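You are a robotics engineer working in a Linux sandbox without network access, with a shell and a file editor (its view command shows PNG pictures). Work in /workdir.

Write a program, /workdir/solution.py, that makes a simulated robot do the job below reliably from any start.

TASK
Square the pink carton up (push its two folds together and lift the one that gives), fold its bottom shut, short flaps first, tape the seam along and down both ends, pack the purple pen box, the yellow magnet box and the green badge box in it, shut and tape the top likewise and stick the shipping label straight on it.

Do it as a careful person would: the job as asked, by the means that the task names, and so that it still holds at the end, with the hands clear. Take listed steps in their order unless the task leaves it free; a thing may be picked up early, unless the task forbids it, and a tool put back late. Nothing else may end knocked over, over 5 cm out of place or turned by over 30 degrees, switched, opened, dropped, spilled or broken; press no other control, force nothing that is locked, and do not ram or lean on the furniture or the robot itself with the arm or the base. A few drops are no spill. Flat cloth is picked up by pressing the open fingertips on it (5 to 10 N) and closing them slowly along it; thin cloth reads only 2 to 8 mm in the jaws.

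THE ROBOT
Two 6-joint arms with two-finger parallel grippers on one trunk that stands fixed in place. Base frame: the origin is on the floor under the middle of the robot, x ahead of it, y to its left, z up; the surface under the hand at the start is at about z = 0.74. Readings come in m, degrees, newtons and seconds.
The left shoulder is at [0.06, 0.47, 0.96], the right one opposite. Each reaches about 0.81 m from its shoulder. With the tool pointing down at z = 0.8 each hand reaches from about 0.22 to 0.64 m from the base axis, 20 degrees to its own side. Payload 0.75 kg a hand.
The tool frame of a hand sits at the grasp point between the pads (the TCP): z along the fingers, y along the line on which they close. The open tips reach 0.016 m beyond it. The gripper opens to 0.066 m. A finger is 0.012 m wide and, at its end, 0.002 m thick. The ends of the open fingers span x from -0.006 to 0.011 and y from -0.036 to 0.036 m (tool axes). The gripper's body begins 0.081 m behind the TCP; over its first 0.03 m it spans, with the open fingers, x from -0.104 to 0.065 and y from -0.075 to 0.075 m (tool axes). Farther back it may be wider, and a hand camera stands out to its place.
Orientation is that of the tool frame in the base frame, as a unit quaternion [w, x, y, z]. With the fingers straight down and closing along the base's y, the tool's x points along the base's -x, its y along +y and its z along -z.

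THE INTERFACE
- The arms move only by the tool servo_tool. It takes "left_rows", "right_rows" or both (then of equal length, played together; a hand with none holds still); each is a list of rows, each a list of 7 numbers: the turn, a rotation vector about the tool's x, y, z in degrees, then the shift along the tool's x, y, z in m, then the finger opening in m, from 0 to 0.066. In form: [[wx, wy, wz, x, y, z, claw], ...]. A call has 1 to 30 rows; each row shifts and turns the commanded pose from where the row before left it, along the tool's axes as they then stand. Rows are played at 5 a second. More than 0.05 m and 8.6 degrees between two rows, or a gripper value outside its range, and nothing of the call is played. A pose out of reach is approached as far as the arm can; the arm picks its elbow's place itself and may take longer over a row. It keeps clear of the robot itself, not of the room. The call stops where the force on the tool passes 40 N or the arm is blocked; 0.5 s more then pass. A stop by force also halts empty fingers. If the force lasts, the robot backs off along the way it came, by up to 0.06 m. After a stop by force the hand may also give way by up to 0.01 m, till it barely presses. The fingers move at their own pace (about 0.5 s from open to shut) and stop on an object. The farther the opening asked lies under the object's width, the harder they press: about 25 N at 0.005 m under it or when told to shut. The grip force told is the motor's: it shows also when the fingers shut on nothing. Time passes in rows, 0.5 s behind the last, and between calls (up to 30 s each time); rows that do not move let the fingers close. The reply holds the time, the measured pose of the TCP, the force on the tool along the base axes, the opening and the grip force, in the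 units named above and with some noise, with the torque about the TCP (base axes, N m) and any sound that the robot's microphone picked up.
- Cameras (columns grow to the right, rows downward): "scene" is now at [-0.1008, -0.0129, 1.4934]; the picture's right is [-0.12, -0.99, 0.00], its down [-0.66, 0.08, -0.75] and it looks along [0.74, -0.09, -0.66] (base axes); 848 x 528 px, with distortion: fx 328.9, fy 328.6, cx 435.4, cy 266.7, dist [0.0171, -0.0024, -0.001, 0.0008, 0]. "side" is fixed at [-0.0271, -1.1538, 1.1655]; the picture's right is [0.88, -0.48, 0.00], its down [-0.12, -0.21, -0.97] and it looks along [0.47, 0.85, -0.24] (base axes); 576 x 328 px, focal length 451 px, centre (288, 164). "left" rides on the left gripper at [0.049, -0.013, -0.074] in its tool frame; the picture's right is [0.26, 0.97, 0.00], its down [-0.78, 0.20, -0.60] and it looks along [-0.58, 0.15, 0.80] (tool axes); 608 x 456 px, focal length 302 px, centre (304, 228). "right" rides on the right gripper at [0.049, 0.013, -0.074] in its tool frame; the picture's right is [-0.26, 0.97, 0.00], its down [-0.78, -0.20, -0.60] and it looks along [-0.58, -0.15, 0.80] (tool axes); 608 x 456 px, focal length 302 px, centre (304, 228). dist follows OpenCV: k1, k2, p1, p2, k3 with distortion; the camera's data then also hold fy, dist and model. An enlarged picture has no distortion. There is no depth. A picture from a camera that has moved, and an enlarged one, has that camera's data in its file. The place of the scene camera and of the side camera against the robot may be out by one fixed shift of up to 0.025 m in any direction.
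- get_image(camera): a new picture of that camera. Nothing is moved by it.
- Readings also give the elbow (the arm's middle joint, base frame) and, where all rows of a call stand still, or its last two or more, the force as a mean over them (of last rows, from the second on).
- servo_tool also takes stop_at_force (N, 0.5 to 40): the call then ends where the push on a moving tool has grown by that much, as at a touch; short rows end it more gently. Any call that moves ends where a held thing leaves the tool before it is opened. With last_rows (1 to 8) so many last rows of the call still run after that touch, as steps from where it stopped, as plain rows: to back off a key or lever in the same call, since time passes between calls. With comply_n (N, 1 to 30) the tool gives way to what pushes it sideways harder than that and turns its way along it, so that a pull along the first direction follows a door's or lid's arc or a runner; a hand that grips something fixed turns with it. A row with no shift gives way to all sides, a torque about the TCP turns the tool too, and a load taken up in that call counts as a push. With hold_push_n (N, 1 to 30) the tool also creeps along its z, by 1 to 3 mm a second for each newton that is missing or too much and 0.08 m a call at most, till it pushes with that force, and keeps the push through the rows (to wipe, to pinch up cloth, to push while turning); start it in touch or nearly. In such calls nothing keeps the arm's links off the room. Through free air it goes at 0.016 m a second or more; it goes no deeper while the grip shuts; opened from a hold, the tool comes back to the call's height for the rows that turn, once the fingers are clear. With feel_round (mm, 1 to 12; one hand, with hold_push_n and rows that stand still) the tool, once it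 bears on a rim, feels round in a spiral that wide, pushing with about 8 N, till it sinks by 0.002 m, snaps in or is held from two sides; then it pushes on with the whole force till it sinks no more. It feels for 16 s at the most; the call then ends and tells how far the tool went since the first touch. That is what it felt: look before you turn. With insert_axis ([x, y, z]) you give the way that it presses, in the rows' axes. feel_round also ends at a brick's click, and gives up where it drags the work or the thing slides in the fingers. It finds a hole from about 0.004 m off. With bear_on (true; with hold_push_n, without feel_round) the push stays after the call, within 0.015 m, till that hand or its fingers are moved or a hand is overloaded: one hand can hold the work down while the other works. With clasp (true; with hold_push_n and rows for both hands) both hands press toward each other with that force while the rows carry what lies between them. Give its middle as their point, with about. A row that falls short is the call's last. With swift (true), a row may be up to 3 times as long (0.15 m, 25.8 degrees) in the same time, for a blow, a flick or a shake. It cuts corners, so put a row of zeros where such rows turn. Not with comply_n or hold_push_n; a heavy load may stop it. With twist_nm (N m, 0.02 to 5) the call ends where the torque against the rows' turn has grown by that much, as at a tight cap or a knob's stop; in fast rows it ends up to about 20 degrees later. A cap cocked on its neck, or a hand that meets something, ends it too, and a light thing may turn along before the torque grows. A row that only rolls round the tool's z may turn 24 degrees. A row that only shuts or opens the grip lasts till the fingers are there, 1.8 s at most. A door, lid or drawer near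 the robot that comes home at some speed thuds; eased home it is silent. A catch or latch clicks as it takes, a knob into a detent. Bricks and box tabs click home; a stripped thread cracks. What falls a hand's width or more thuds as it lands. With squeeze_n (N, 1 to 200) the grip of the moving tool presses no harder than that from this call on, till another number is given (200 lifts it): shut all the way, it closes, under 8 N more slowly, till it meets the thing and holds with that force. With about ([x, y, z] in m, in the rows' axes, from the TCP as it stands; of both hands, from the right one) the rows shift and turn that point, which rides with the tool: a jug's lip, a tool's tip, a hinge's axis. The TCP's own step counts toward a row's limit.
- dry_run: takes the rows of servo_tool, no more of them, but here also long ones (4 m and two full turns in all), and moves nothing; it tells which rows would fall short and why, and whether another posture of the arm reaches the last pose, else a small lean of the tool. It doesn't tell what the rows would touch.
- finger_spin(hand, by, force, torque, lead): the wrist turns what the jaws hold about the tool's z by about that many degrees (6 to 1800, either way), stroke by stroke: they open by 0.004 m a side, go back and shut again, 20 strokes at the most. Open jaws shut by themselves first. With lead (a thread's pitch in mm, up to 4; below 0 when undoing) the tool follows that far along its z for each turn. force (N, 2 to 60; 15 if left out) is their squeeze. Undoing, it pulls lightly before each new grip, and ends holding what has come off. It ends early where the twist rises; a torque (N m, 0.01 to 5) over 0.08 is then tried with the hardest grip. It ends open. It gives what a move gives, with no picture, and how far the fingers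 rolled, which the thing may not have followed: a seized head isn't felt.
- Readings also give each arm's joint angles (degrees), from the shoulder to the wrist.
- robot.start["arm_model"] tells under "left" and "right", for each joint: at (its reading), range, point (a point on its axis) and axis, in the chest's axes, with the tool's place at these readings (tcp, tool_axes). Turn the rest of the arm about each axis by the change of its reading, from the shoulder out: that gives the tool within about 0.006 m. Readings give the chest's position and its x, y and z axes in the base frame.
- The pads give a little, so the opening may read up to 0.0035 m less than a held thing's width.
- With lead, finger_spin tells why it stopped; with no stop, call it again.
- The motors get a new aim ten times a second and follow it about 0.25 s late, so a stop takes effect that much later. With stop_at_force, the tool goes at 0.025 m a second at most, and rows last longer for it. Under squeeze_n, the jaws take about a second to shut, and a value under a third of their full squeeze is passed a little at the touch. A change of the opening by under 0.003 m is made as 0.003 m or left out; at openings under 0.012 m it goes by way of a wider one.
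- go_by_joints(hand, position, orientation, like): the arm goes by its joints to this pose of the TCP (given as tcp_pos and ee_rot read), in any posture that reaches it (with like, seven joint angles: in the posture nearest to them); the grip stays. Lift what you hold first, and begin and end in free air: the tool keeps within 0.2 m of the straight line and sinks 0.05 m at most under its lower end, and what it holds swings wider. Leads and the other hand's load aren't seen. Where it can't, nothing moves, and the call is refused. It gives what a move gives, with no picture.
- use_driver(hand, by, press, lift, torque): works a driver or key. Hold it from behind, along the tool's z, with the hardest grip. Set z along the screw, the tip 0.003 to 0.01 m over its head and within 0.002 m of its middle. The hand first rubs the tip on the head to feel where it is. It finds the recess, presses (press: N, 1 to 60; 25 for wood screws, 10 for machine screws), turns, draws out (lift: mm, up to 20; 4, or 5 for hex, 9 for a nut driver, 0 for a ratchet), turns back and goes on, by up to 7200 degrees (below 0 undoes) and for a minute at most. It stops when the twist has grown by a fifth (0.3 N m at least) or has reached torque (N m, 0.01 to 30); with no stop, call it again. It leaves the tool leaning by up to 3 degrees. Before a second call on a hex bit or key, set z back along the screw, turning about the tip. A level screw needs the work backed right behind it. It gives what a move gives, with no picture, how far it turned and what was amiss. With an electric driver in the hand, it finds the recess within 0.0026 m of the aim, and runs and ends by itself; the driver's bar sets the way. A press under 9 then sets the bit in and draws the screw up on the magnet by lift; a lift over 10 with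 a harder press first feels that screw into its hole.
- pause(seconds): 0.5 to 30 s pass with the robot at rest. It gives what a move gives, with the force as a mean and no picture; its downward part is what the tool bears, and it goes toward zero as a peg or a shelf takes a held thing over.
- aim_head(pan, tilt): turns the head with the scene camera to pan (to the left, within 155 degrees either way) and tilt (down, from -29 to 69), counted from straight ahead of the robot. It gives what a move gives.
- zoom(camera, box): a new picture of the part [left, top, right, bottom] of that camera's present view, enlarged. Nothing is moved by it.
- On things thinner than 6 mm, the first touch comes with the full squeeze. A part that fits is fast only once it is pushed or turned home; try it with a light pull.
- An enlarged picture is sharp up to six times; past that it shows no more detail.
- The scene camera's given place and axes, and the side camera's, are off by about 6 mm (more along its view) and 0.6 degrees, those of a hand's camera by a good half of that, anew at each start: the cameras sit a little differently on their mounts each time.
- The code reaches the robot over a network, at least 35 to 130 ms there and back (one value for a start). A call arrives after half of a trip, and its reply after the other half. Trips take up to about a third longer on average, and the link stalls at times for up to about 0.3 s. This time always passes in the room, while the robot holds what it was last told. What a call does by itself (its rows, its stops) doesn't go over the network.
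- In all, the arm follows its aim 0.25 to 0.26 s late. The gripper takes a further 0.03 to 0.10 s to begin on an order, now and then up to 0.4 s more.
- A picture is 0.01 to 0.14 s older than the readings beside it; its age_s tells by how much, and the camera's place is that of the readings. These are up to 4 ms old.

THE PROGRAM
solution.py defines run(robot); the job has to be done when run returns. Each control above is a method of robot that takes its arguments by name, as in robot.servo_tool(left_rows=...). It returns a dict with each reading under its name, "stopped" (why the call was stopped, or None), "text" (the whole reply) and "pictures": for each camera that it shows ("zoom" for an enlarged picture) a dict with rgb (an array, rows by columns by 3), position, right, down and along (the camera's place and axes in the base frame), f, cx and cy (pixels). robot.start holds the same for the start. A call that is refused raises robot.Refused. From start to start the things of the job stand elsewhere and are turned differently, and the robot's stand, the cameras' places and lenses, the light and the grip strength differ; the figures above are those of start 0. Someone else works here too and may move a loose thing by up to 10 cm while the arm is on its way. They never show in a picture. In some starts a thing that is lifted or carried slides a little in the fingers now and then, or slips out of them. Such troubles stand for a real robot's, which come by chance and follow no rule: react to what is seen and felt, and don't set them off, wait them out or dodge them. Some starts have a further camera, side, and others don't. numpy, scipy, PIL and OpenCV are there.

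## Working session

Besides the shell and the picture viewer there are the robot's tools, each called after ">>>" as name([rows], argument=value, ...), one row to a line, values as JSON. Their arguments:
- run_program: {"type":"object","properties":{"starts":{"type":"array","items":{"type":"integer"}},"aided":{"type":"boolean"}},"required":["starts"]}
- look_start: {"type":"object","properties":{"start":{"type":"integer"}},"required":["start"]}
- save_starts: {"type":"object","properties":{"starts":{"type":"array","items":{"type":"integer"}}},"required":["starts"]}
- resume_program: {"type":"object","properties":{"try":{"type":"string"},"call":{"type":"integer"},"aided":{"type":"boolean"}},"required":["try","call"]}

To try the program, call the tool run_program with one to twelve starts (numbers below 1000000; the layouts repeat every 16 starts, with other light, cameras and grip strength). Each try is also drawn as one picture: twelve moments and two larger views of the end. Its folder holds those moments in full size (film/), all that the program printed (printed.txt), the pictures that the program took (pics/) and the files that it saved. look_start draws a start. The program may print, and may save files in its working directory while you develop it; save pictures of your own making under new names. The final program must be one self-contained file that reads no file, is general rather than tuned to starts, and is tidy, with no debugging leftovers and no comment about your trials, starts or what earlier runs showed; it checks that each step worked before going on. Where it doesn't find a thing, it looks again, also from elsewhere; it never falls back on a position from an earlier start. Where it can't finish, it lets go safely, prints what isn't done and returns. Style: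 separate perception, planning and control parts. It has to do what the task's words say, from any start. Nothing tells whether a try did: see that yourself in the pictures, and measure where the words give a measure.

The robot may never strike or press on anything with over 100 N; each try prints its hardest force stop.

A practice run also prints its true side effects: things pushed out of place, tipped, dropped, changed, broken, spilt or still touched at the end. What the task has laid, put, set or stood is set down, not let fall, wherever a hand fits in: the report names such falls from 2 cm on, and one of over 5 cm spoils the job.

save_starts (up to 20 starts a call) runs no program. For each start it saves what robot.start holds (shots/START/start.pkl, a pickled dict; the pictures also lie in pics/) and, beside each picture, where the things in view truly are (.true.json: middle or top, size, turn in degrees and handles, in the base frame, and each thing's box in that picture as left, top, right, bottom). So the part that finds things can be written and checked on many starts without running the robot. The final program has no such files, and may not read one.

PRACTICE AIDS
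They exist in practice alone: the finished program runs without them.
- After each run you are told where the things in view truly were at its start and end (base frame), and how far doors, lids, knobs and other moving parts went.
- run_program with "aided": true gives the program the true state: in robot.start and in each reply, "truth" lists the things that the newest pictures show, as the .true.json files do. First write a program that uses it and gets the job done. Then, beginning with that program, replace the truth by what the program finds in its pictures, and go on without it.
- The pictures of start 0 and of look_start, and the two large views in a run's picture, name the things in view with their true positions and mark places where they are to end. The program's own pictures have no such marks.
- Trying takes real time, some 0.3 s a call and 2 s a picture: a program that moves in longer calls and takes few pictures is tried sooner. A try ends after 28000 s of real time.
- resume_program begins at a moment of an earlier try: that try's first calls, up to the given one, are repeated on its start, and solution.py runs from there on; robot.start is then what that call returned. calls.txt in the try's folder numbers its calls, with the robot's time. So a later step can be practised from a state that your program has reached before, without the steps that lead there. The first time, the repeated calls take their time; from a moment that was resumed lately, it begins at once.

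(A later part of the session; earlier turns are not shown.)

```bash
cd /workdir; cat dev/core.py
```

```text
from collections import namedtuple

import cv2
import numpy as np
from scipy.spatial.transform import Rotation

X, Y, Z = np.eye(3)
HANDS = {'left': 1, 'right': -1}
OPEN, SHUT, TIP = 0.066, 0.0, 0.016


class Trouble(Exception):
    """A step did not work."""


def require(condition, trouble):
    if not condition:
        raise Trouble(trouble)


# ---------------------------------------------------------------- geometry

def unit(v):
    v = np.asarray(v, float)
    return v / np.linalg.norm(v)


def rot(axis, degrees):
    x, y, z = unit(axis)
    k = np.array([[0, -z, y], [z, 0, -x], [-y, x, 0]])
    a = np.radians(degrees)
    return np.eye(3) + np.sin(a) * k + (1 - np.cos(a)) * k @ k


def sind(a):
    return np.sin(np.radians(a))


def cosd(a):
    return np.cos(np.radians(a))


def wrap(a, period=360):
    return (a + period / 2) % period - period / 2


def heading(v):
    return np.degrees(np.arctan2(v[1], v[0]))


def along(degrees):
    return np.array([cosd(degrees), sind(degrees), 0])


def rotvec(R):
    return Rotation.from_matrix(R).as_rotvec(degrees=True)


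def turned(v):
    return Rotation.from_rotvec(v, degrees=True).as_matrix()


def angle_between(A, B):
    return np.linalg.norm(rotvec(A.T @ B))


def slerp(A, B, t):
    return A @ turned(rotvec(A.T @ B) * t)


def frame(z, x=None, y=None):
    """Tool axes with the fingers along z, and x or y as near to the given direction as may be."""
    z = unit(z)
    x = np.cross(y, z) if x is None else np.asarray(x, float)
    x = unit(x - z * (x @ z))
    return np.column_stack([x, np.cross(z, x), z])


def leaning(direction, lean):
    """Tool axes with the fingers lean degrees from straight down toward direction, the hand's camera below."""
    return frame(direction * sind(lean) - Z * cosd(lean), x=-direction * cosd(lean) - Z * sind(lean))


# -------------------------------------------------------------- kinematics

UPPER_ARM, FOREARM, WRIST, ELBOW_BEND = 0.3059, 0.300, 0.1997, 11.27
JOINT_RANGE = np.array([[-175, 175], [-104, 70], [25, 178], [-175, 175], [-105, 126], [-175, 175]], float)
JOINT_STIFFNESS = np.array([45, 250, 230, 35, 70, 35])     # N m per radian
JOINT_LAG = np.array([0.25, 0.5, 0.45, 0.25, 0.25, 0.25])  # degrees by which friction holds a joint back
LINK_WEIGHTS = (7.5, 4.0, 1.8)                             # N at the elbow, the wrist and the TCP


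def shoulder(hand):
    return np.array([0.06, 0.47 * HANDS[hand], 0.96])


def chain(hand, q):
    """The joints' axes, a point on each, and the pose of the TCP."""
    s, base = HANDS[hand], shoulder(hand)
    waist = rot(Z, -s * q[0])
    elbow = base + waist @ rot(Y, q[1] + ELBOW_BEND) @ Z * UPPER_ARM
    arm = waist @ rot(Y, q[1] + q[2])
    wrist = elbow + arm @ Z * FOREARM
    rolled = arm @ rot(Z, -s * q[3])
    R = rolled @ rot(Y, q[4]) @ rot(Z, -s * q[5])
    axes = np.array([-s * Z, waist @ Y, waist @ Y, -s * arm @ Z, rolled @ Y, -s * R @ Z])
    return axes, np.array([base, base, elbow, wrist, wrist, wrist]), wrist + R @ Z * WRIST, R


def forward(hand, q):
    return chain(hand, q)[2:]


def inverse(hand, p, R, near):
    """The joint angles for a pose, with the wrist turned most like in near; None if it is out of reach."""
    s = HANDS[hand]
    w = p - R @ Z * WRIST - shoulder(hand)
    d = np.linalg.norm(w)
    if not 0.05 < d < UPPER_ARM + FOREARM:
        return None
    upper = np.degrees(np.arccos((UPPER_ARM ** 2 + d * d - FOREARM ** 2) / (2 * UPPER_ARM * d)))
    lower = np.degrees(np.arccos((FOREARM ** 2 + d * d - UPPER_ARM ** 2) / (2 * FOREARM * d)))
    slope = np.degrees(np.arccos(w[2] / d))
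    arm = [-s * heading(w), slope - upper - ELBOW_BEND, upper + lower + ELBOW_BEND]
    M = (rot(Z, heading(w)) @ rot(Y, slope + lower)).T @ R
    bend, first, last = np.degrees(np.arccos(np.clip(M[2, 2], -1, 1))), heading(M[:, 2]), heading([-M[2, 0], M[2, 1]])
    options = [np.array(arm + [wrap(-s * (first + flip)), sign * bend, wrap(-s * (last + flip))])
               for flip, sign in ((0, 1), (180, -1))]
    return min(options, key=lambda q: np.abs(q - near)[3:].sum())


def joint_room(q):
    """Degrees left to the nearest end of a joint's range."""
    return -90.0 if q is None else np.minimum(q - JOINT_RANGE[:, 0], JOINT_RANGE[:, 1] - q).min()


def give(hand, q, loads):
    """Degrees by which the joints yield to the arm's weight and to loads: (point in the tool's axes, force)."""
    axes, points, p, R = chain(hand, q)
    forces = [(at, -weight * Z, joints) for at, weight, joints in zip((points[2], points[3], p), LINK_WEIGHTS, (2, 3, 6))]
    forces += [(p + R @ at, force, 6) for at, force in loads]
    torque = sum((axes * np.cross(at - points, force)).sum(1) * (np.arange(6) < joints) for at, force, joints in forces)
    return np.degrees(torque / JOINT_STIFFNESS)


# ------------------------------------------------------------- arm control

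Way = namedtuple('Way', 'p R grip push', defaults=(None, None, None, None))
Way.__doc__ = """Where the TCP is to be, the opening, and the force to be put on what it touches; None keeps a value."""


class Arm:
    """What one arm has been told, and how its soft joints are allowed for."""

    def __init__(self, hand, reading):
        self.hand, self.offset = hand, np.zeros(6)
        self.read(reading)
        self.grip = OPEN
        self.contact = Z * TIP
        self.load = []
        self.restart()

    def read(self, reading):
        """The joints truly stand by their offsets away from what they read."""
        self.reading = reading
        self.q = np.array(reading[self.hand + '_joint angles'])[[0, 1, 3, 4, 5, 6]] + self.offset
        self.p, self.R = forward(self.hand, self.q)
        self.gap = reading[self.hand + '_finger_gap']
        self.force = np.array(reading.get(self.hand + '_mean force', reading[self.hand + '_force']))

    def restart(self):
        """Take the pose that is read for the commanded one, as the robot does at the start and after a stop."""
        w, x, y, z = self.reading[self.hand + '_ee_rot']
        self.aim = self.accepted = (np.array(self.reading[self.hand + '_tcp_pos']), Rotation.from_quat([x, y, z, w]).as_matrix())
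        self.replan()

    def replan(self):
        """Let the next move begin where the arm is."""
        self.way = Way(self.p, self.R, self.grip, np.zeros(3))
        self.joints, self.drag, self.trim = self.q, np.zeros(6), np.zeros(6)

    @property
    def tip(self):
        return self.p + self.R @ self.contact

    @property
    def miss(self):
        """How far the tip is from where it was to be."""
        return self.tip - self.way.p - self.way.R @ self.contact

    def aim_at(self, way):
        """The pose to command so that the arm comes to rest at way."""
        q = inverse(self.hand, way.p, way.R, self.joints)
        require(joint_room(q) >= 0, f'the {self.hand} arm does not reach {np.round(way.p, 3)}')
        self.drag = np.clip(self.drag + (q - self.joints) / 0.4, -1, 1)
        self.joints, self.way = q, way
        wanted = q - give(self.hand, q, self.load + [(self.contact, -way.push)]) + self.drag * JOINT_LAG + self.trim - self.offset
        return forward(self.hand, np.clip(wanted, JOINT_RANGE[:, 0] - [0, 0, 8, 0, 0, 0], JOINT_RANGE[:, 1]))


def filled(way, before):
    return Way(*(old if new is None else new for new, old in zip(Way(*way), before)))


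def between(a, b, t):
    return Way(a.p + (b.p - a.p) * t, slerp(a.R, b.R, t), b.grip, a.push + (np.asarray(b.push) - a.push) * t)


class Arms:
    """Moves both arms through poses in the base frame."""

    ROW_TIME, ROWS_A_CALL, ROW_SHIFT, ROW_TURN = 0.2, 30, 0.048, 8.3

    def __init__(self, robot):
        self.robot = robot
        self.arm = {hand: Arm(hand, robot.start) for hand in HANDS}
        self.sounds = ''

    def __getitem__(self, hand):
        return self.arm[hand]

    def call(self, name, **arguments):
        """Use a control of the robot. No move is meant to end in a stop."""
        try:
            reply = getattr(self.robot, name)(**arguments)
        except self.robot.Refused as refusal:
            for arm in self.arm.values():
                arm.aim = arm.accepted
            raise Trouble(f'the robot refused: {refusal}')
        for arm in self.arm.values():
            if arm.hand + '_tcp_pos' in reply:
                arm.read(reply)
            if reply.get('stopped'):
                arm.restart()
            arm.accepted = arm.aim
        self.sounds += ''.join(line for line in reply['text'].split('\n') if line.startswith('heard'))
        require(not reply.get('stopped'), reply.get('stopped'))
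        return reply

    def jump(self, hand, p, R, like):
        """Go by the joints, through free air, to the posture most like the given one."""
        arm = self[hand]
        posture = inverse(hand, p, R, np.array(like, float))
        require(posture is not None, f'the {hand} arm does not reach {np.round(p, 3)}')
        arm.joints, arm.trim, arm.drag = posture, np.zeros(6), np.sign(posture - arm.q)
        arm.aim = arm.aim_at(Way(p, R, arm.grip, np.zeros(3)))
        x, y, z, w = Rotation.from_matrix(arm.aim[1]).as_quat().tolist()
        self.call('go_by_joints', hand=hand, position=arm.aim[0].tolist(), orientation=[w, x, y, z], like=np.insert(posture, 2, 0).tolist())

    def move(self, speed=0.15, turn=38, rest=1, options=None, **ways):
        """Take each named hand through its list of ways, both in step."""
        ways = {hand: w if isinstance(w, list) else [w] for hand, w in ways.items()}
        aims = {hand: [] for hand in ways}
        for k in range(max(map(len, ways.values()))):
            legs = {hand: (self[hand].way, filled(w[min(k, len(w) - 1)], self[hand].way)) for hand, w in ways.items()}
            seconds = max(max(np.linalg.norm(b.p - a.p) / speed, angle_between(a.R, b.R) / turn,
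                              np.linalg.norm(b.push - a.push) / 10) for a, b in legs.values())
            steps = max(1, int(np.ceil(seconds / self.ROW_TIME - 1e-6)))
            for i in range(1, steps + 1):
                for hand, (a, b) in legs.items():
                    aims[hand].append((*self[hand].aim_at(between(a, b, i / steps)), b.grip))
        self.play({hand: a + a[-1:] * rest for hand, a in aims.items()}, options or {})

    def play(self, aims, options):
        rows = {hand: [] for hand in aims}
        for targets in zip(*aims.values()):
            pairs = [(self[hand], target) for hand, target in zip(aims, targets)]
            parts = int(np.ceil(max(max(np.linalg.norm(p - arm.aim[0]) / self.ROW_SHIFT,
                                        angle_between(arm.aim[1], R) / self.ROW_TURN, 1) for arm, (p, R, _) in pairs)))
            for arm, (p, R, grip) in pairs:
                (p0, R0), step = arm.aim, rotvec(arm.aim[1].T @ R) / parts
                rows[arm.hand] += [[*step.tolist(), *((R0 @ turned(step * i)).T @ (p - p0) / parts).tolist(), float(grip)]
                                   for i in range(parts)]
                arm.aim, arm.grip = (p, R), grip
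        for first in range(0, len(next(iter(rows.values()))), self.ROWS_A_CALL):
            batch = {hand + '_rows': r[first:first + self.ROWS_A_CALL] for hand, r in rows.items()}
            self.call('servo_tool', **batch, **options)

    def settle(self, *hands):
        """In free air: take up what is left between the wanted and the read pose."""
        for hand in hands:
            self[hand].trim += np.clip(self[hand].joints - self[hand].q, -3, 3) * 0.8
        self.move(**{hand: Way() for hand in hands})

    def shift(self, hand, by, **how):
        self.move(**{hand: Way(self[hand].way.p + by)}, **how)

    def fingers(self, hand, opening, squeeze=200):
        self.move(**{hand: Way(grip=opening)}, rest=0, options={'squeeze_n': squeeze})
```

```bash
cd /workdir; cat dev/plan.py
```

```text
from core import *

# ------------------------------------------------------- the things' shapes

TABLE = 0.74
LENGTH, WIDTH, HEIGHT, FLAP, CARD = 0.24, 0.17, 0.101, 0.085, 0.004
SHORT_HINGE, LONG_HINGE = 0.0465, 0.0515     # from the carton's middle, along its tube
LID = LONG_HINGE + CARD / 2                  # the outside of the shut long flaps
ON_FLAPS, UPRIGHT = TABLE + FLAP + LONG_HINGE, TABLE + LID    # height of the carton's middle
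ROLLER = 0.012
BOXES = {'purple': (0.165, 0.036, 0.03), 'yellow': (0.075, 0.05, 0.032), 'green': (0.055, 0.05, 0.036)}
LABEL, FEEDER = (0.114, 0.076), (0.118, 0.12, 0.075)


class Place(namedtuple('Place', 'middle yaw size', defaults=[None])):
    """An upright frame: u along the thing, a across it to the left."""

    @property
    def u(self):
        return along(self.yaw)

    @property
    def a(self):
        return along(self.yaw + 90)

    def at(self, u=0.0, a=0.0, z=0.0):
        return self.middle + self.u * u + self.a * a + Z * z

    def toward(self, other, t):
        return Place(self.middle + (other.middle - self.middle) * t, self.yaw + wrap(other.yaw - self.yaw) * t)

    def near(self, other, distance, turn, period=360):
        return np.linalg.norm(other.middle - self.middle) < distance and abs(wrap(other.yaw - self.yaw, period)) < turn


# ---------------------------------------------------------------- planning

def tips(point, R, grip=None, push=(0, 0, 0)):
    """The way that puts the fingertips at point."""
    return Way(point - R @ Z * TIP, R, grip, np.array(push, float))


def follow(hand, q, ways):
    """The least room, in degrees, that the joints have along the ways when they begin at q."""
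    room = joint_room(q)
    for a, b in zip(ways, ways[1:]):
        steps = 1 + int(max(np.linalg.norm(b.p - a.p) / 0.03, angle_between(a.R, b.R) / 10))
        for t in np.arange(1, steps + 1) / steps:
            after = inverse(hand, a.p + (b.p - a.p) * t, slerp(a.R, b.R, t), q)
            if after is None:
                return -90.0
            room, q = min(room, joint_room(after), 45 - np.abs(after - q).max(), abs(after[4]) - 4), after
    return room


def best_posture(hand, ways):
    """The joints to begin with that leave most room along the ways, and that room."""
    q = inverse(hand, ways[0].p, ways[0].R, np.array([0, 0, 90, 0, 60, 0]))
    if q is None:
        return None, -90.0
    postures = (q, np.r_[q[:3], wrap(q[3] + 180), -q[4], wrap(q[5] + 180)])
    return max(((q, follow(hand, q, ways)) for q in postures), key=lambda result: min(result[1], 15) + (result[0][4] > 0))


def roomiest(hand, choices):
    """The first of the lists of ways that leaves the joints room enough, or else the one that leaves most."""
    return max(choices, key=lambda ways: min(best_posture(hand, ways)[1], 12))


def lifted(way, by):
    return Way(way.p + by, way.R, way.grip, np.zeros(3))


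def flap_point(carton, inward, angle, radius, off=0.0):
    """A point off the outside of the upper flap that shuts toward inward, and the way to push it."""
    long = abs(inward @ carton.a) > 0.5
    hinge = carton.at(z=LONG_HINGE if long else SHORT_HINGE) - inward * ((WIDTH if long else LENGTH) + CARD) / 2
    normal = inward * cosd(angle) - Z * sind(angle)
    return hinge + (Z * cosd(angle) + inward * sind(angle)) * radius - normal * off, normal


def plan_showing(hand, eye):
    """Postures in which the shut fingers show their point to the eye."""
    s = HANDS[hand]
    for x, y, z, toward, lean in ((0.4, 0.32, 0.85, 180, 20), (0.32, 0.3, 0.93, -70, 80), (0.52, 0.3, 0.87, -90, 45),
                                  (0.42, 0, 0.85, -90, 35), (0.43, -0.01, 0.96, -112, 85), (0.3, 0.05, 1, -95, 45),
                                  (0.36, 0.2, 0.86, 90, 35), (0.46, 0.2, 0.93, -10, 88), (0.3, -0.1, 0.94, -25, 88)):
        point = np.array([x, s * y, z])
        yield tips(point, frame(leaning(along(s * toward), lean) @ Z, x=eye - point), SHUT)


def outline(place, step=0.01):
    """Points round a thing's footprint."""
    us, across = (np.linspace(-s / 2, s / 2, int(s / step) + 2) for s in place.size[:2])
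    return np.array([place.at(u, a) for u in us for a in across if u in us[[0, -1]] or a in across[[0, -1]]])


def distance_to(points, places):
    """How far the nearest of the points lies from the things' footprints."""
    return min(np.linalg.norm(np.maximum(np.abs((points - place.middle) @ np.array([place.u, place.a]).T)
                                         - np.array(place.size[:2]) / 2, 0), axis=1).min() for place in places)


def plan_box_grip(box, pitch, roll=0.0, above=0.0, grip=None):
    """The fingertips on both long sides of a box."""
    return tips(box.at(z=above), rot(box.u, roll) @ leaning(box.u, pitch), grip)


def choose_box_grip(box, others, pitch):
    """The box's frame turned to suit the left hand, and the hand's pitch and roll: as near to upright as it reaches."""
    best = None
    for turn in range(0, 360, 90 if box.size[0] < OPEN - 0.01 else 180):
        place = box._replace(yaw=wrap(box.yaw + turn))
        crowded = max(0, 0.015 - distance_to(np.array([place.at(u, a) for u in (-0.012, 0.012) for a in (-0.045, 0.045)]), others))
        for more in (0, 8, -8, 16, -16, 24, -24, 36, -36):
            for roll in (0, 5, -5, 10, -10, 20, -20):
                ways = [plan_box_grip(place, pitch + more, roll, above) for above in (0.09, 0)]
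                cost = abs(more) + 3 * abs(roll) + abs(wrap(place.yaw + 30)) / 10 + 4000 * crowded + 15 * (turn % 180 > 0)
                if (best is None or cost < best[0]) and best_posture('left', ways)[1] > 8:
                    best = cost, place, pitch + more, roll
    require(best is not None, 'a box is out of reach')
    return best[1:]


def plan_parking(box, others):
    """The nearest free place to the left of the work."""
    places = [Place(np.array([x, y, box.middle[2]]), -15, box.size) for x in (0.38, 0.42, 0.46, 0.5) for y in np.arange(0.27, 0.43, 0.025)]

    def cost(place):
        crowded = max(0, 0.045 - distance_to(outline(place), others))
        return np.linalg.norm(place.middle - box.middle) + 20 * crowded + 5 * max(0, 0.36 - place.at(-box.size[0] / 2)[0])
    return min(places, key=cost)


def plan_drag(flat, goal, hand):
    """A hand comes down on the flat carton, draws it to goal and rises again."""
    def ways(u, z, swing, lean):
        def on(place, above, push=(0, 0, 0)):
            return tips(place.at(u, 0, z + above), leaning(along(place.yaw + swing), lean), OPEN, push)
        pull = 3 * unit(goal.at(u) - flat.at(u)) - Z * 9
        return [on(flat, 0.09), on(flat, 0.015), on(flat, 0, -Z * 9), *(on(flat.toward(goal, t), 0, pull) for t in (0.1, 0.4, 0.7, 1)),
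                on(goal, 0, -Z * 6), on(goal, 0.003), on(goal, 0.09)]
    if hand == 'right':
        return ways(0.2, 0.015, 90, 12)
    return roomiest(hand, (ways(-0.075, 0.011, swing, lean) for swing, lean in ((25, 30), (45, 33), (60, 36), (60, 42))))


def plan_fold(flat, hand, point, lean, push=(0, 0, 0)):
    """Both fingers of a hand against a fold, with the edge of their flanks at point."""
    s = HANDS[hand]
    R = frame(s * flat.u * sind(lean) - Z * cosd(lean), x=-flat.u)
    p = point - R @ fold_contact(hand)
    lowest = min((p + R @ [x, 0, TIP])[2] for x in (-0.005, 0.01))
    return Way(p + Z * max(0, TABLE - lowest), R, OPEN, np.array(push, float))


def fold_contact(hand):
    """Where a fold meets the fingers' flanks, in the tool's axes."""
    return np.array([-0.005, 0, 0.013] if hand == 'left' else [0.011, 0, 0.008])


def plan_corner(flat, fold, angle, push):
    """The right hand's flanks over the corner that rises as the tube opens to angle from its left fold."""
    lean, up = np.interp(angle, (30, 75, 92), (4, -18, -38)), np.interp(angle, (30, 92), (0, 0.012))
    corner = fold + flat.u * (LENGTH + CARD) + (flat.u * cosd(angle) + Z * sind(angle)) * (WIDTH + CARD)
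    way = plan_fold(flat, 'right', corner, lean, push)
    return way._replace(p=way.p - way.R @ [0.31 * up, 0, -up])


def plan_pinch(carton, hand, flare, lean, grip=None, out=0.0, force=0.0):
    """A hand round the edge of the long flap of its side, with the flap turned outward by flare."""
    s = HANDS[hand]
    point, normal = flap_point(carton, -s * carton.a, -flare, FLAP - 0.024)
    R = rot(carton.u, -s * (3 + 0.45 * min(flare, 20))) @ leaning(carton.u, lean)
    return tips(point - carton.u * 0.07 + carton.a * s * out, R, grip, -normal * force)


def plan_carry(carton, goal, hand, flare, bend):
    """A hand's ways to pinch its flap, to draw the carton to goal, and to bend the flap outward and let go."""
    def stages(lean):
        take = plan_pinch(carton, hand, flare, lean)
        draw = [lifted(plan_pinch(carton.toward(goal, t), hand, flare, lean), Z * 0.004) for t in np.linspace(0, 1, 5)]
        bent = [plan_pinch(goal, hand, angle, lean, 0.03, 0.013, angle / 14) for angle in (25, 50) if bend]
        free = plan_pinch(goal, hand, 22 if bend else flare, lean, 0.05)
        return ([lifted(take, Z * 0.05)._replace(grip=OPEN), take], draw + [plan_pinch(goal, hand, flare, lean)],
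                bent, [free, lifted(free, Z * 0.05)])
    return max(map(stages, (30, 34, 38, 42) if hand == 'left' else (-5, -15)), key=lambda s: best_posture(hand, sum(s, []))[1])


def plan_short_flap(carton, hand, last):
    """From outside the short flap at the hand's end to well past shut, with the fingers' ends square to it at first."""
    inward, ways = HANDS[hand] * carton.u, []
    for angle, radius, lean, swing, off, force in (
            (0, 0.066, 74, 0, 0.035, 0), (3, 0.066, 74, 0, 0.004, 1), (30, 0.064, 62, 0, 0.004, 3), (55, 0.058, 46, 0, 0.004, 4),
            (90, 0.05, 28, -10, 0.005, 4), (120, 0.047, 14, -20, 0.008, 4), (last, 0.047, 5, -20, 0.011, 4)):
        point, normal = flap_point(carton, inward, angle, radius, off)
        ways.append(tips(point, leaning(rot(Z, swing) @ inward, lean), 0.025, normal * force))
    return ways


def plan_long_flap(carton, hand, stances):
    inward, ways = -HANDS[hand] * carton.a, []
    for angle, radius, lean, off, force in stances:
        point, normal = flap_point(carton, inward, angle, radius, off)
        swing = np.interp(angle, (30, 90), (4, 14)) if hand == 'left' else max(0, -22 - carton.yaw) + np.interp(angle, (0, 30, 55), (0, 4, 0))
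        ways.append(tips(point - carton.u * (0.005 if hand == 'left' else 0.02), leaning(rot(Z, swing) @ inward, lean), 0.04, normal * force))
    return ways


def plan_hold(carton, stances):
    """The left hand's fingertips over the carton's top, leaning in from its near end or, swung round, from its side."""
    return [tips(carton.at(u, a, LID + z), leaning(along(carton.yaw - swing), lean), grip, -Z * force)
            for u, a, z, swing, lean, grip, force in stances]


def plan_wedge(carton):
    """The fingers' flanks lie over the near short flap's hinge, which keeps that flap down and the carton in place."""
    above, near, down = plan_hold(carton, [(-0.1, 0.028, z, 8, 58, 0.014, 0) for z in (0.1, 0.03)] + [(-0.093, 0.028, -0.002, 8, 58, 0.014, 0)])
    return [above, near] + [down._replace(push=-Z * 9 - carton.u * 1.5 - carton.a * brace) for brace in (0, 1, 1.5, 1, 0)]


def plan_back_stop(carton):
    """Close to the left long flap's hinge the left hand takes up the push on the right one."""
    return plan_long_flap(carton, 'left', [(0, 0.1, 80, 0.075, 0), (0, 0.034, 86, 0.04, 0), (0, 0.034, 86, 0.012, 0.3)] + [
        (0, radius, 86, 0.006, force) for radius, force in ((0.031, 2.5), (0.03, 3.9), (0.03, 2.6), (0.03, 0.5))])


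def plan_first_flap(carton):
    return plan_long_flap(carton, 'right', [(0, 0.1, 80, 0.075, 0), (0, 0.068, 88, 0.06, 0), (0, 0.068, 88, 0.04, 0), (0, 0.065, 84, 0.005, 2.5),
                                            (30, 0.062, 62, 0.005, 4.5), (55, 0.06, 45, 0.004, 4.5), (90, 0.058, 29, 0.003, 13)])


def plan_climb(carton):
    """From the wedge over the left long flap."""
    return plan_hold(carton, [(-0.105, 0.03, 0.04, 8, 52, 0.014, 0), (-0.11, 0.06, 0.115, 35, 34, 0.04, 0), (-0.03, 0.15, 0.115, 75, 55, 0.04, 0)])


def plan_second_flap(carton):
    return plan_long_flap(carton, 'left', [(0, 0.069, 86, 0.055, 0), (0, 0.069, 82, 0.006, 1.5), (30, 0.067, 65, 0.005, 4),
                                           (55, 0.063, 57, 0.005, 4.5), (90, 0.058, 52, 0.004, 7)])


def plan_straddle(carton):
    """The left hand presses both long flaps down, a finger on each side of the seam."""
    return plan_long_flap(carton, 'left', [(60, 0.06, 55, 0.012, 0)]) + plan_hold(carton, [
        (-0.04, 0.06, 0.075, 60, 46, OPEN, 0), (-0.06, 0.035, 0.08, 35, 34, OPEN, 0), (-0.075, 0.01, 0.075, 10, 46, OPEN, 0),
        (-0.075, 0.006, 0.035, 10, 48, OPEN, 1), (-0.075, 0, 0.004, 10, 48, OPEN, 11)])


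def plan_side_hold(carton):
    """The left hand keeps the carton in place, beside the tape's track."""
    return plan_hold(carton, [(-0.075, 0, 0.025, 10, 48, 0.02, 0), (-0.06, 0.066, 0.03, 35, 36, 0.012, 0),
                              (-0.01, 0.066, 0.025, 62, 48, 0.012, 0), (-0.01, 0.066, 0.003, 62, 48, 0.012, 13)])


def plan_clasp(middle, axis, half, turn, hand, tilt, force=0.0):
    """A hand on the wall that lies half from the middle along axis, rolled about the axis by turn."""
    inward = HANDS[hand] * axis
    R = rot(np.cross(Z, inward), tilt) @ rot(axis, turn) @ leaning(inward, 90)
    return tips(middle - inward * half, R, 0.05, inward * force)


def plan_stand_up(tube, goal):
    """The left hand pinches the lying tube's upper long flap, and swings the tube onto its top flaps."""
    def ways(swing, side):
        def on(share, turn, bend, above=0.0, back=0.0, grip=None):
            place = tube.toward(goal, share)
            body, flap = rot(place.u, -turn), rot(place.u, bend - turn)
            height = TABLE + (LONG_HINGE + FLAP) * sind(turn) + (WIDTH / 2 + CARD) * cosd(turn)
            hinge = np.r_[place.middle[:2], height + above] + body @ (Z * (WIDTH + CARD) / 2 - place.a * LONG_HINGE)
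            R = flap @ frame(along(place.yaw + 90 - swing), y=side * Z)
            return tips(hinge - place.u * 0.045 - flap @ place.a * (FLAP - 0.024) - R @ Z * back, R, grip)
        return [on(0, 0, -8, 0.06, 0.06, OPEN), on(0, 0, -5, 0, 0.05), on(0, 0, -4),
                on(0, 8, 0, 0.012), on(0.1, 28, 2, 0.02), on(0.3, 50, 2, 0.02), on(0.65, 70, 2, 0.02), on(1, 90, 2, 0.018),
                on(1, 90, 0, -0.002), on(1, 90, 0, grip=0.04), on(1, 90, 0, 0, 0.06)]
    return roomiest('left', (ways(swing, side) for swing in (15, 24, 32) for side in (1, -1)))


def plan_turn_over(carton, goal, hand):
    """Clasp the carton by its long walls, and turn it onto its bottom."""
    half, first, last = WIDTH / 2 + CARD, carton.at(z=-0.012), goal.at(z=0.012)
    high, turn = carton.toward(goal, 0.5), 180 if hand == 'left' else 155
    high = Place(np.r_[high.middle[:2], 0.96], high.yaw)
    return [plan_clasp(*step[:4], hand, *step[4:]) for step in (
        (first + Z * 0.12, -carton.a, half + 0.06, turn, 15), (first, -carton.a, half + 0.025, turn, 10),
        (first, -carton.a, half, turn, 10, 6), (first + Z * 0.04, -carton.a, half, turn, 5, 6),
        *((high.middle, -high.a, half, turn - done, 0, 6) for done in (0, 60, 120, 180)),
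        (last + Z * 0.025, -goal.a, half, turn - 180, 17, 6), (last, -goal.a, half, turn - 180, 20, 6),
        (last, -goal.a, half + 0.03, turn - 180, 20), (last + Z * 0.15, -goal.a, half + 0.07, turn - 180, 25))]


PACKING = {'purple': (-0.033, -0.04, 5, -22), 'yellow': (-0.056, 0.032, -7, 17), 'green': (0.018, 0.032, 12, 17)}


def plan_packing(carton, name, size, above, force=0.0):
    """The left hand with a box over its place in the carton, leaning so as to clear the flaps."""
    u, a, pitch, roll = PACKING[name]
    _, width, height = size
    rest = 2 * CARD - LID + (height * cosd(roll) + width * abs(sind(roll))) / 2
    u, pitch = np.interp(above, (0.02, 0.07), (u, u / 3)), np.interp(above, (0.02, 0.11), (pitch, max(pitch, 3)))
    roll = np.interp(above, (0.11, 0.21), (roll, min(roll, -8)))
    return plan_box_grip(Place(carton.at(u, a, rest), carton.yaw), pitch, roll, above)._replace(push=-Z * force)


GUN_GRIP, GUN_MASS, GUN_WEIGHT = np.array([-0.2, 0.033, -0.004]), np.array([-0.12, 0.045, 0]), 4.5
GUN_ROLL = np.array([-0.107, 0.0615, 0])
GUN_FLEX = 8.5    # degrees by which the handle yields in the fingers, per N m
GRIP_AXES = frame([cosd(92), 0, -sind(92)], x=X)
Hold = namedtuple('Hold', 'roller axes')
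Hold.__doc__ = """The gun's roller and its axes (x from the handle to the roller, y toward the blade) in the tool's axes."""


def plan_gun_lift(gun):
    """From above the lying gun to its handle, and on till it stands upright on its roller."""
    lying = rot(Z, gun.yaw)
    grip = Way(gun.middle + lying @ GUN_GRIP, lying @ rot(X, 8) @ GRIP_AXES, 0.05, np.zeros(3))
    end, raised = -Z * 0.026, []
    for roll, pitch, yaw, up in ((18, 10, -10, 0), (40, 16, -25, 0), (70, 24, -40, 0.001), (88, 30, -48, 0.003), (90, 35, -52, 0.07)):
        R = rot(Z, yaw) @ lying @ rot(Y, pitch) @ rot(X, roll)
        raised.append(Way(gun.middle + end + Z * (up + ROLLER * sind(roll)) + R @ (GUN_GRIP - end), R @ GRIP_AXES, SHUT, np.zeros(3)))
    return [lifted(grip, Z * 0.12), lifted(grip, Z * 0.035), grip], raised


def gun_flex(axes, push):
    """The turn of the gun in the fingers, in its own axes, under its weight and a push of its roller."""
    torque = np.cross(GUN_MASS - GUN_GRIP, axes.T @ -Z * GUN_WEIGHT) + np.cross(-GUN_GRIP, axes.T @ -np.asarray(push, float))
    return rot(Z, GUN_FLEX * torque[2])


def gun_axes(travel, tilt):
    """The gun upright, its handle leaning by tilt toward the way of travel."""
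    return frame(np.cross(Z, travel), x=-Z * cosd(tilt) - travel * sind(tilt))


def gun_way(hold, roller, travel, tilt, push=(0, 0, 0)):
    """The way that puts the gun's roller at a point."""
    axes = gun_axes(travel, tilt)
    R = axes @ gun_flex(axes, push).T @ hold.axes.T
    return Way(roller + axes @ GUN_GRIP - R @ (hold.roller + hold.axes @ GUN_GRIP), R, SHUT, np.array(push, float))


def gun_hold(p, R, roller, axes):
    """The hold on a gun that is seen at roller with axes, hanging free from a tool at p, R."""
    unloaded = axes @ gun_flex(axes, (0, 0, 0)).T
    return Hold(R.T @ (roller + (axes - unloaded) @ GUN_GRIP - p), R.T @ unloaded)


def held_gun(hold, p, R, push=(0, 0, 0)):
    """The roller and the axes of the gun in a tool at p, R."""
    unloaded = R @ hold.axes
    axes = unloaded @ gun_flex(unloaded, push)
    return p + R @ hold.roller + (unloaded - axes) @ GUN_GRIP, axes


def plan_tape(carton, hold, u, z, tilt, along_push=0.0, down=0.0, a=0.0):
    return gun_way(hold, carton.at(u, a, LID + z), -carton.u, tilt, carton.u * along_push - Z * down)


def plan_label_grip(label, u, z, tilt, grip=None):
    """The left hand's fingertips above and under a label, u from its near end."""
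    return tips(label.at(u - LABEL[0] / 2, 0, z), frame(label.u * cosd(tilt) - Z * sind(tilt), x=-label.a), grip)


def label_spot(carton):
    return Place(carton.at(0, -0.039, LID), carton.yaw)


def plan_laying(carton):
    """The drooping label's free end touches down first; then the hand sinks, lets go and draws back."""
    return [plan_label_grip(label_spot(carton), *stance) for stance in (
        (0.03, 0.15, 18), (0.03, 0.08, 18), (0.03, 0.056, 18), (0.02, 0.035, 22), (0.015, 0.012, 28),
        (0.015, 0.016, 28, 0.016), (-0.03, 0.025, 28), (-0.05, 0.12, 35))]


def plan_smoothing(label, u, above, force=0.0):
    return tips(label.at(u, 0, above), leaning(label.u, -15), 0.045, -Z * force)
```

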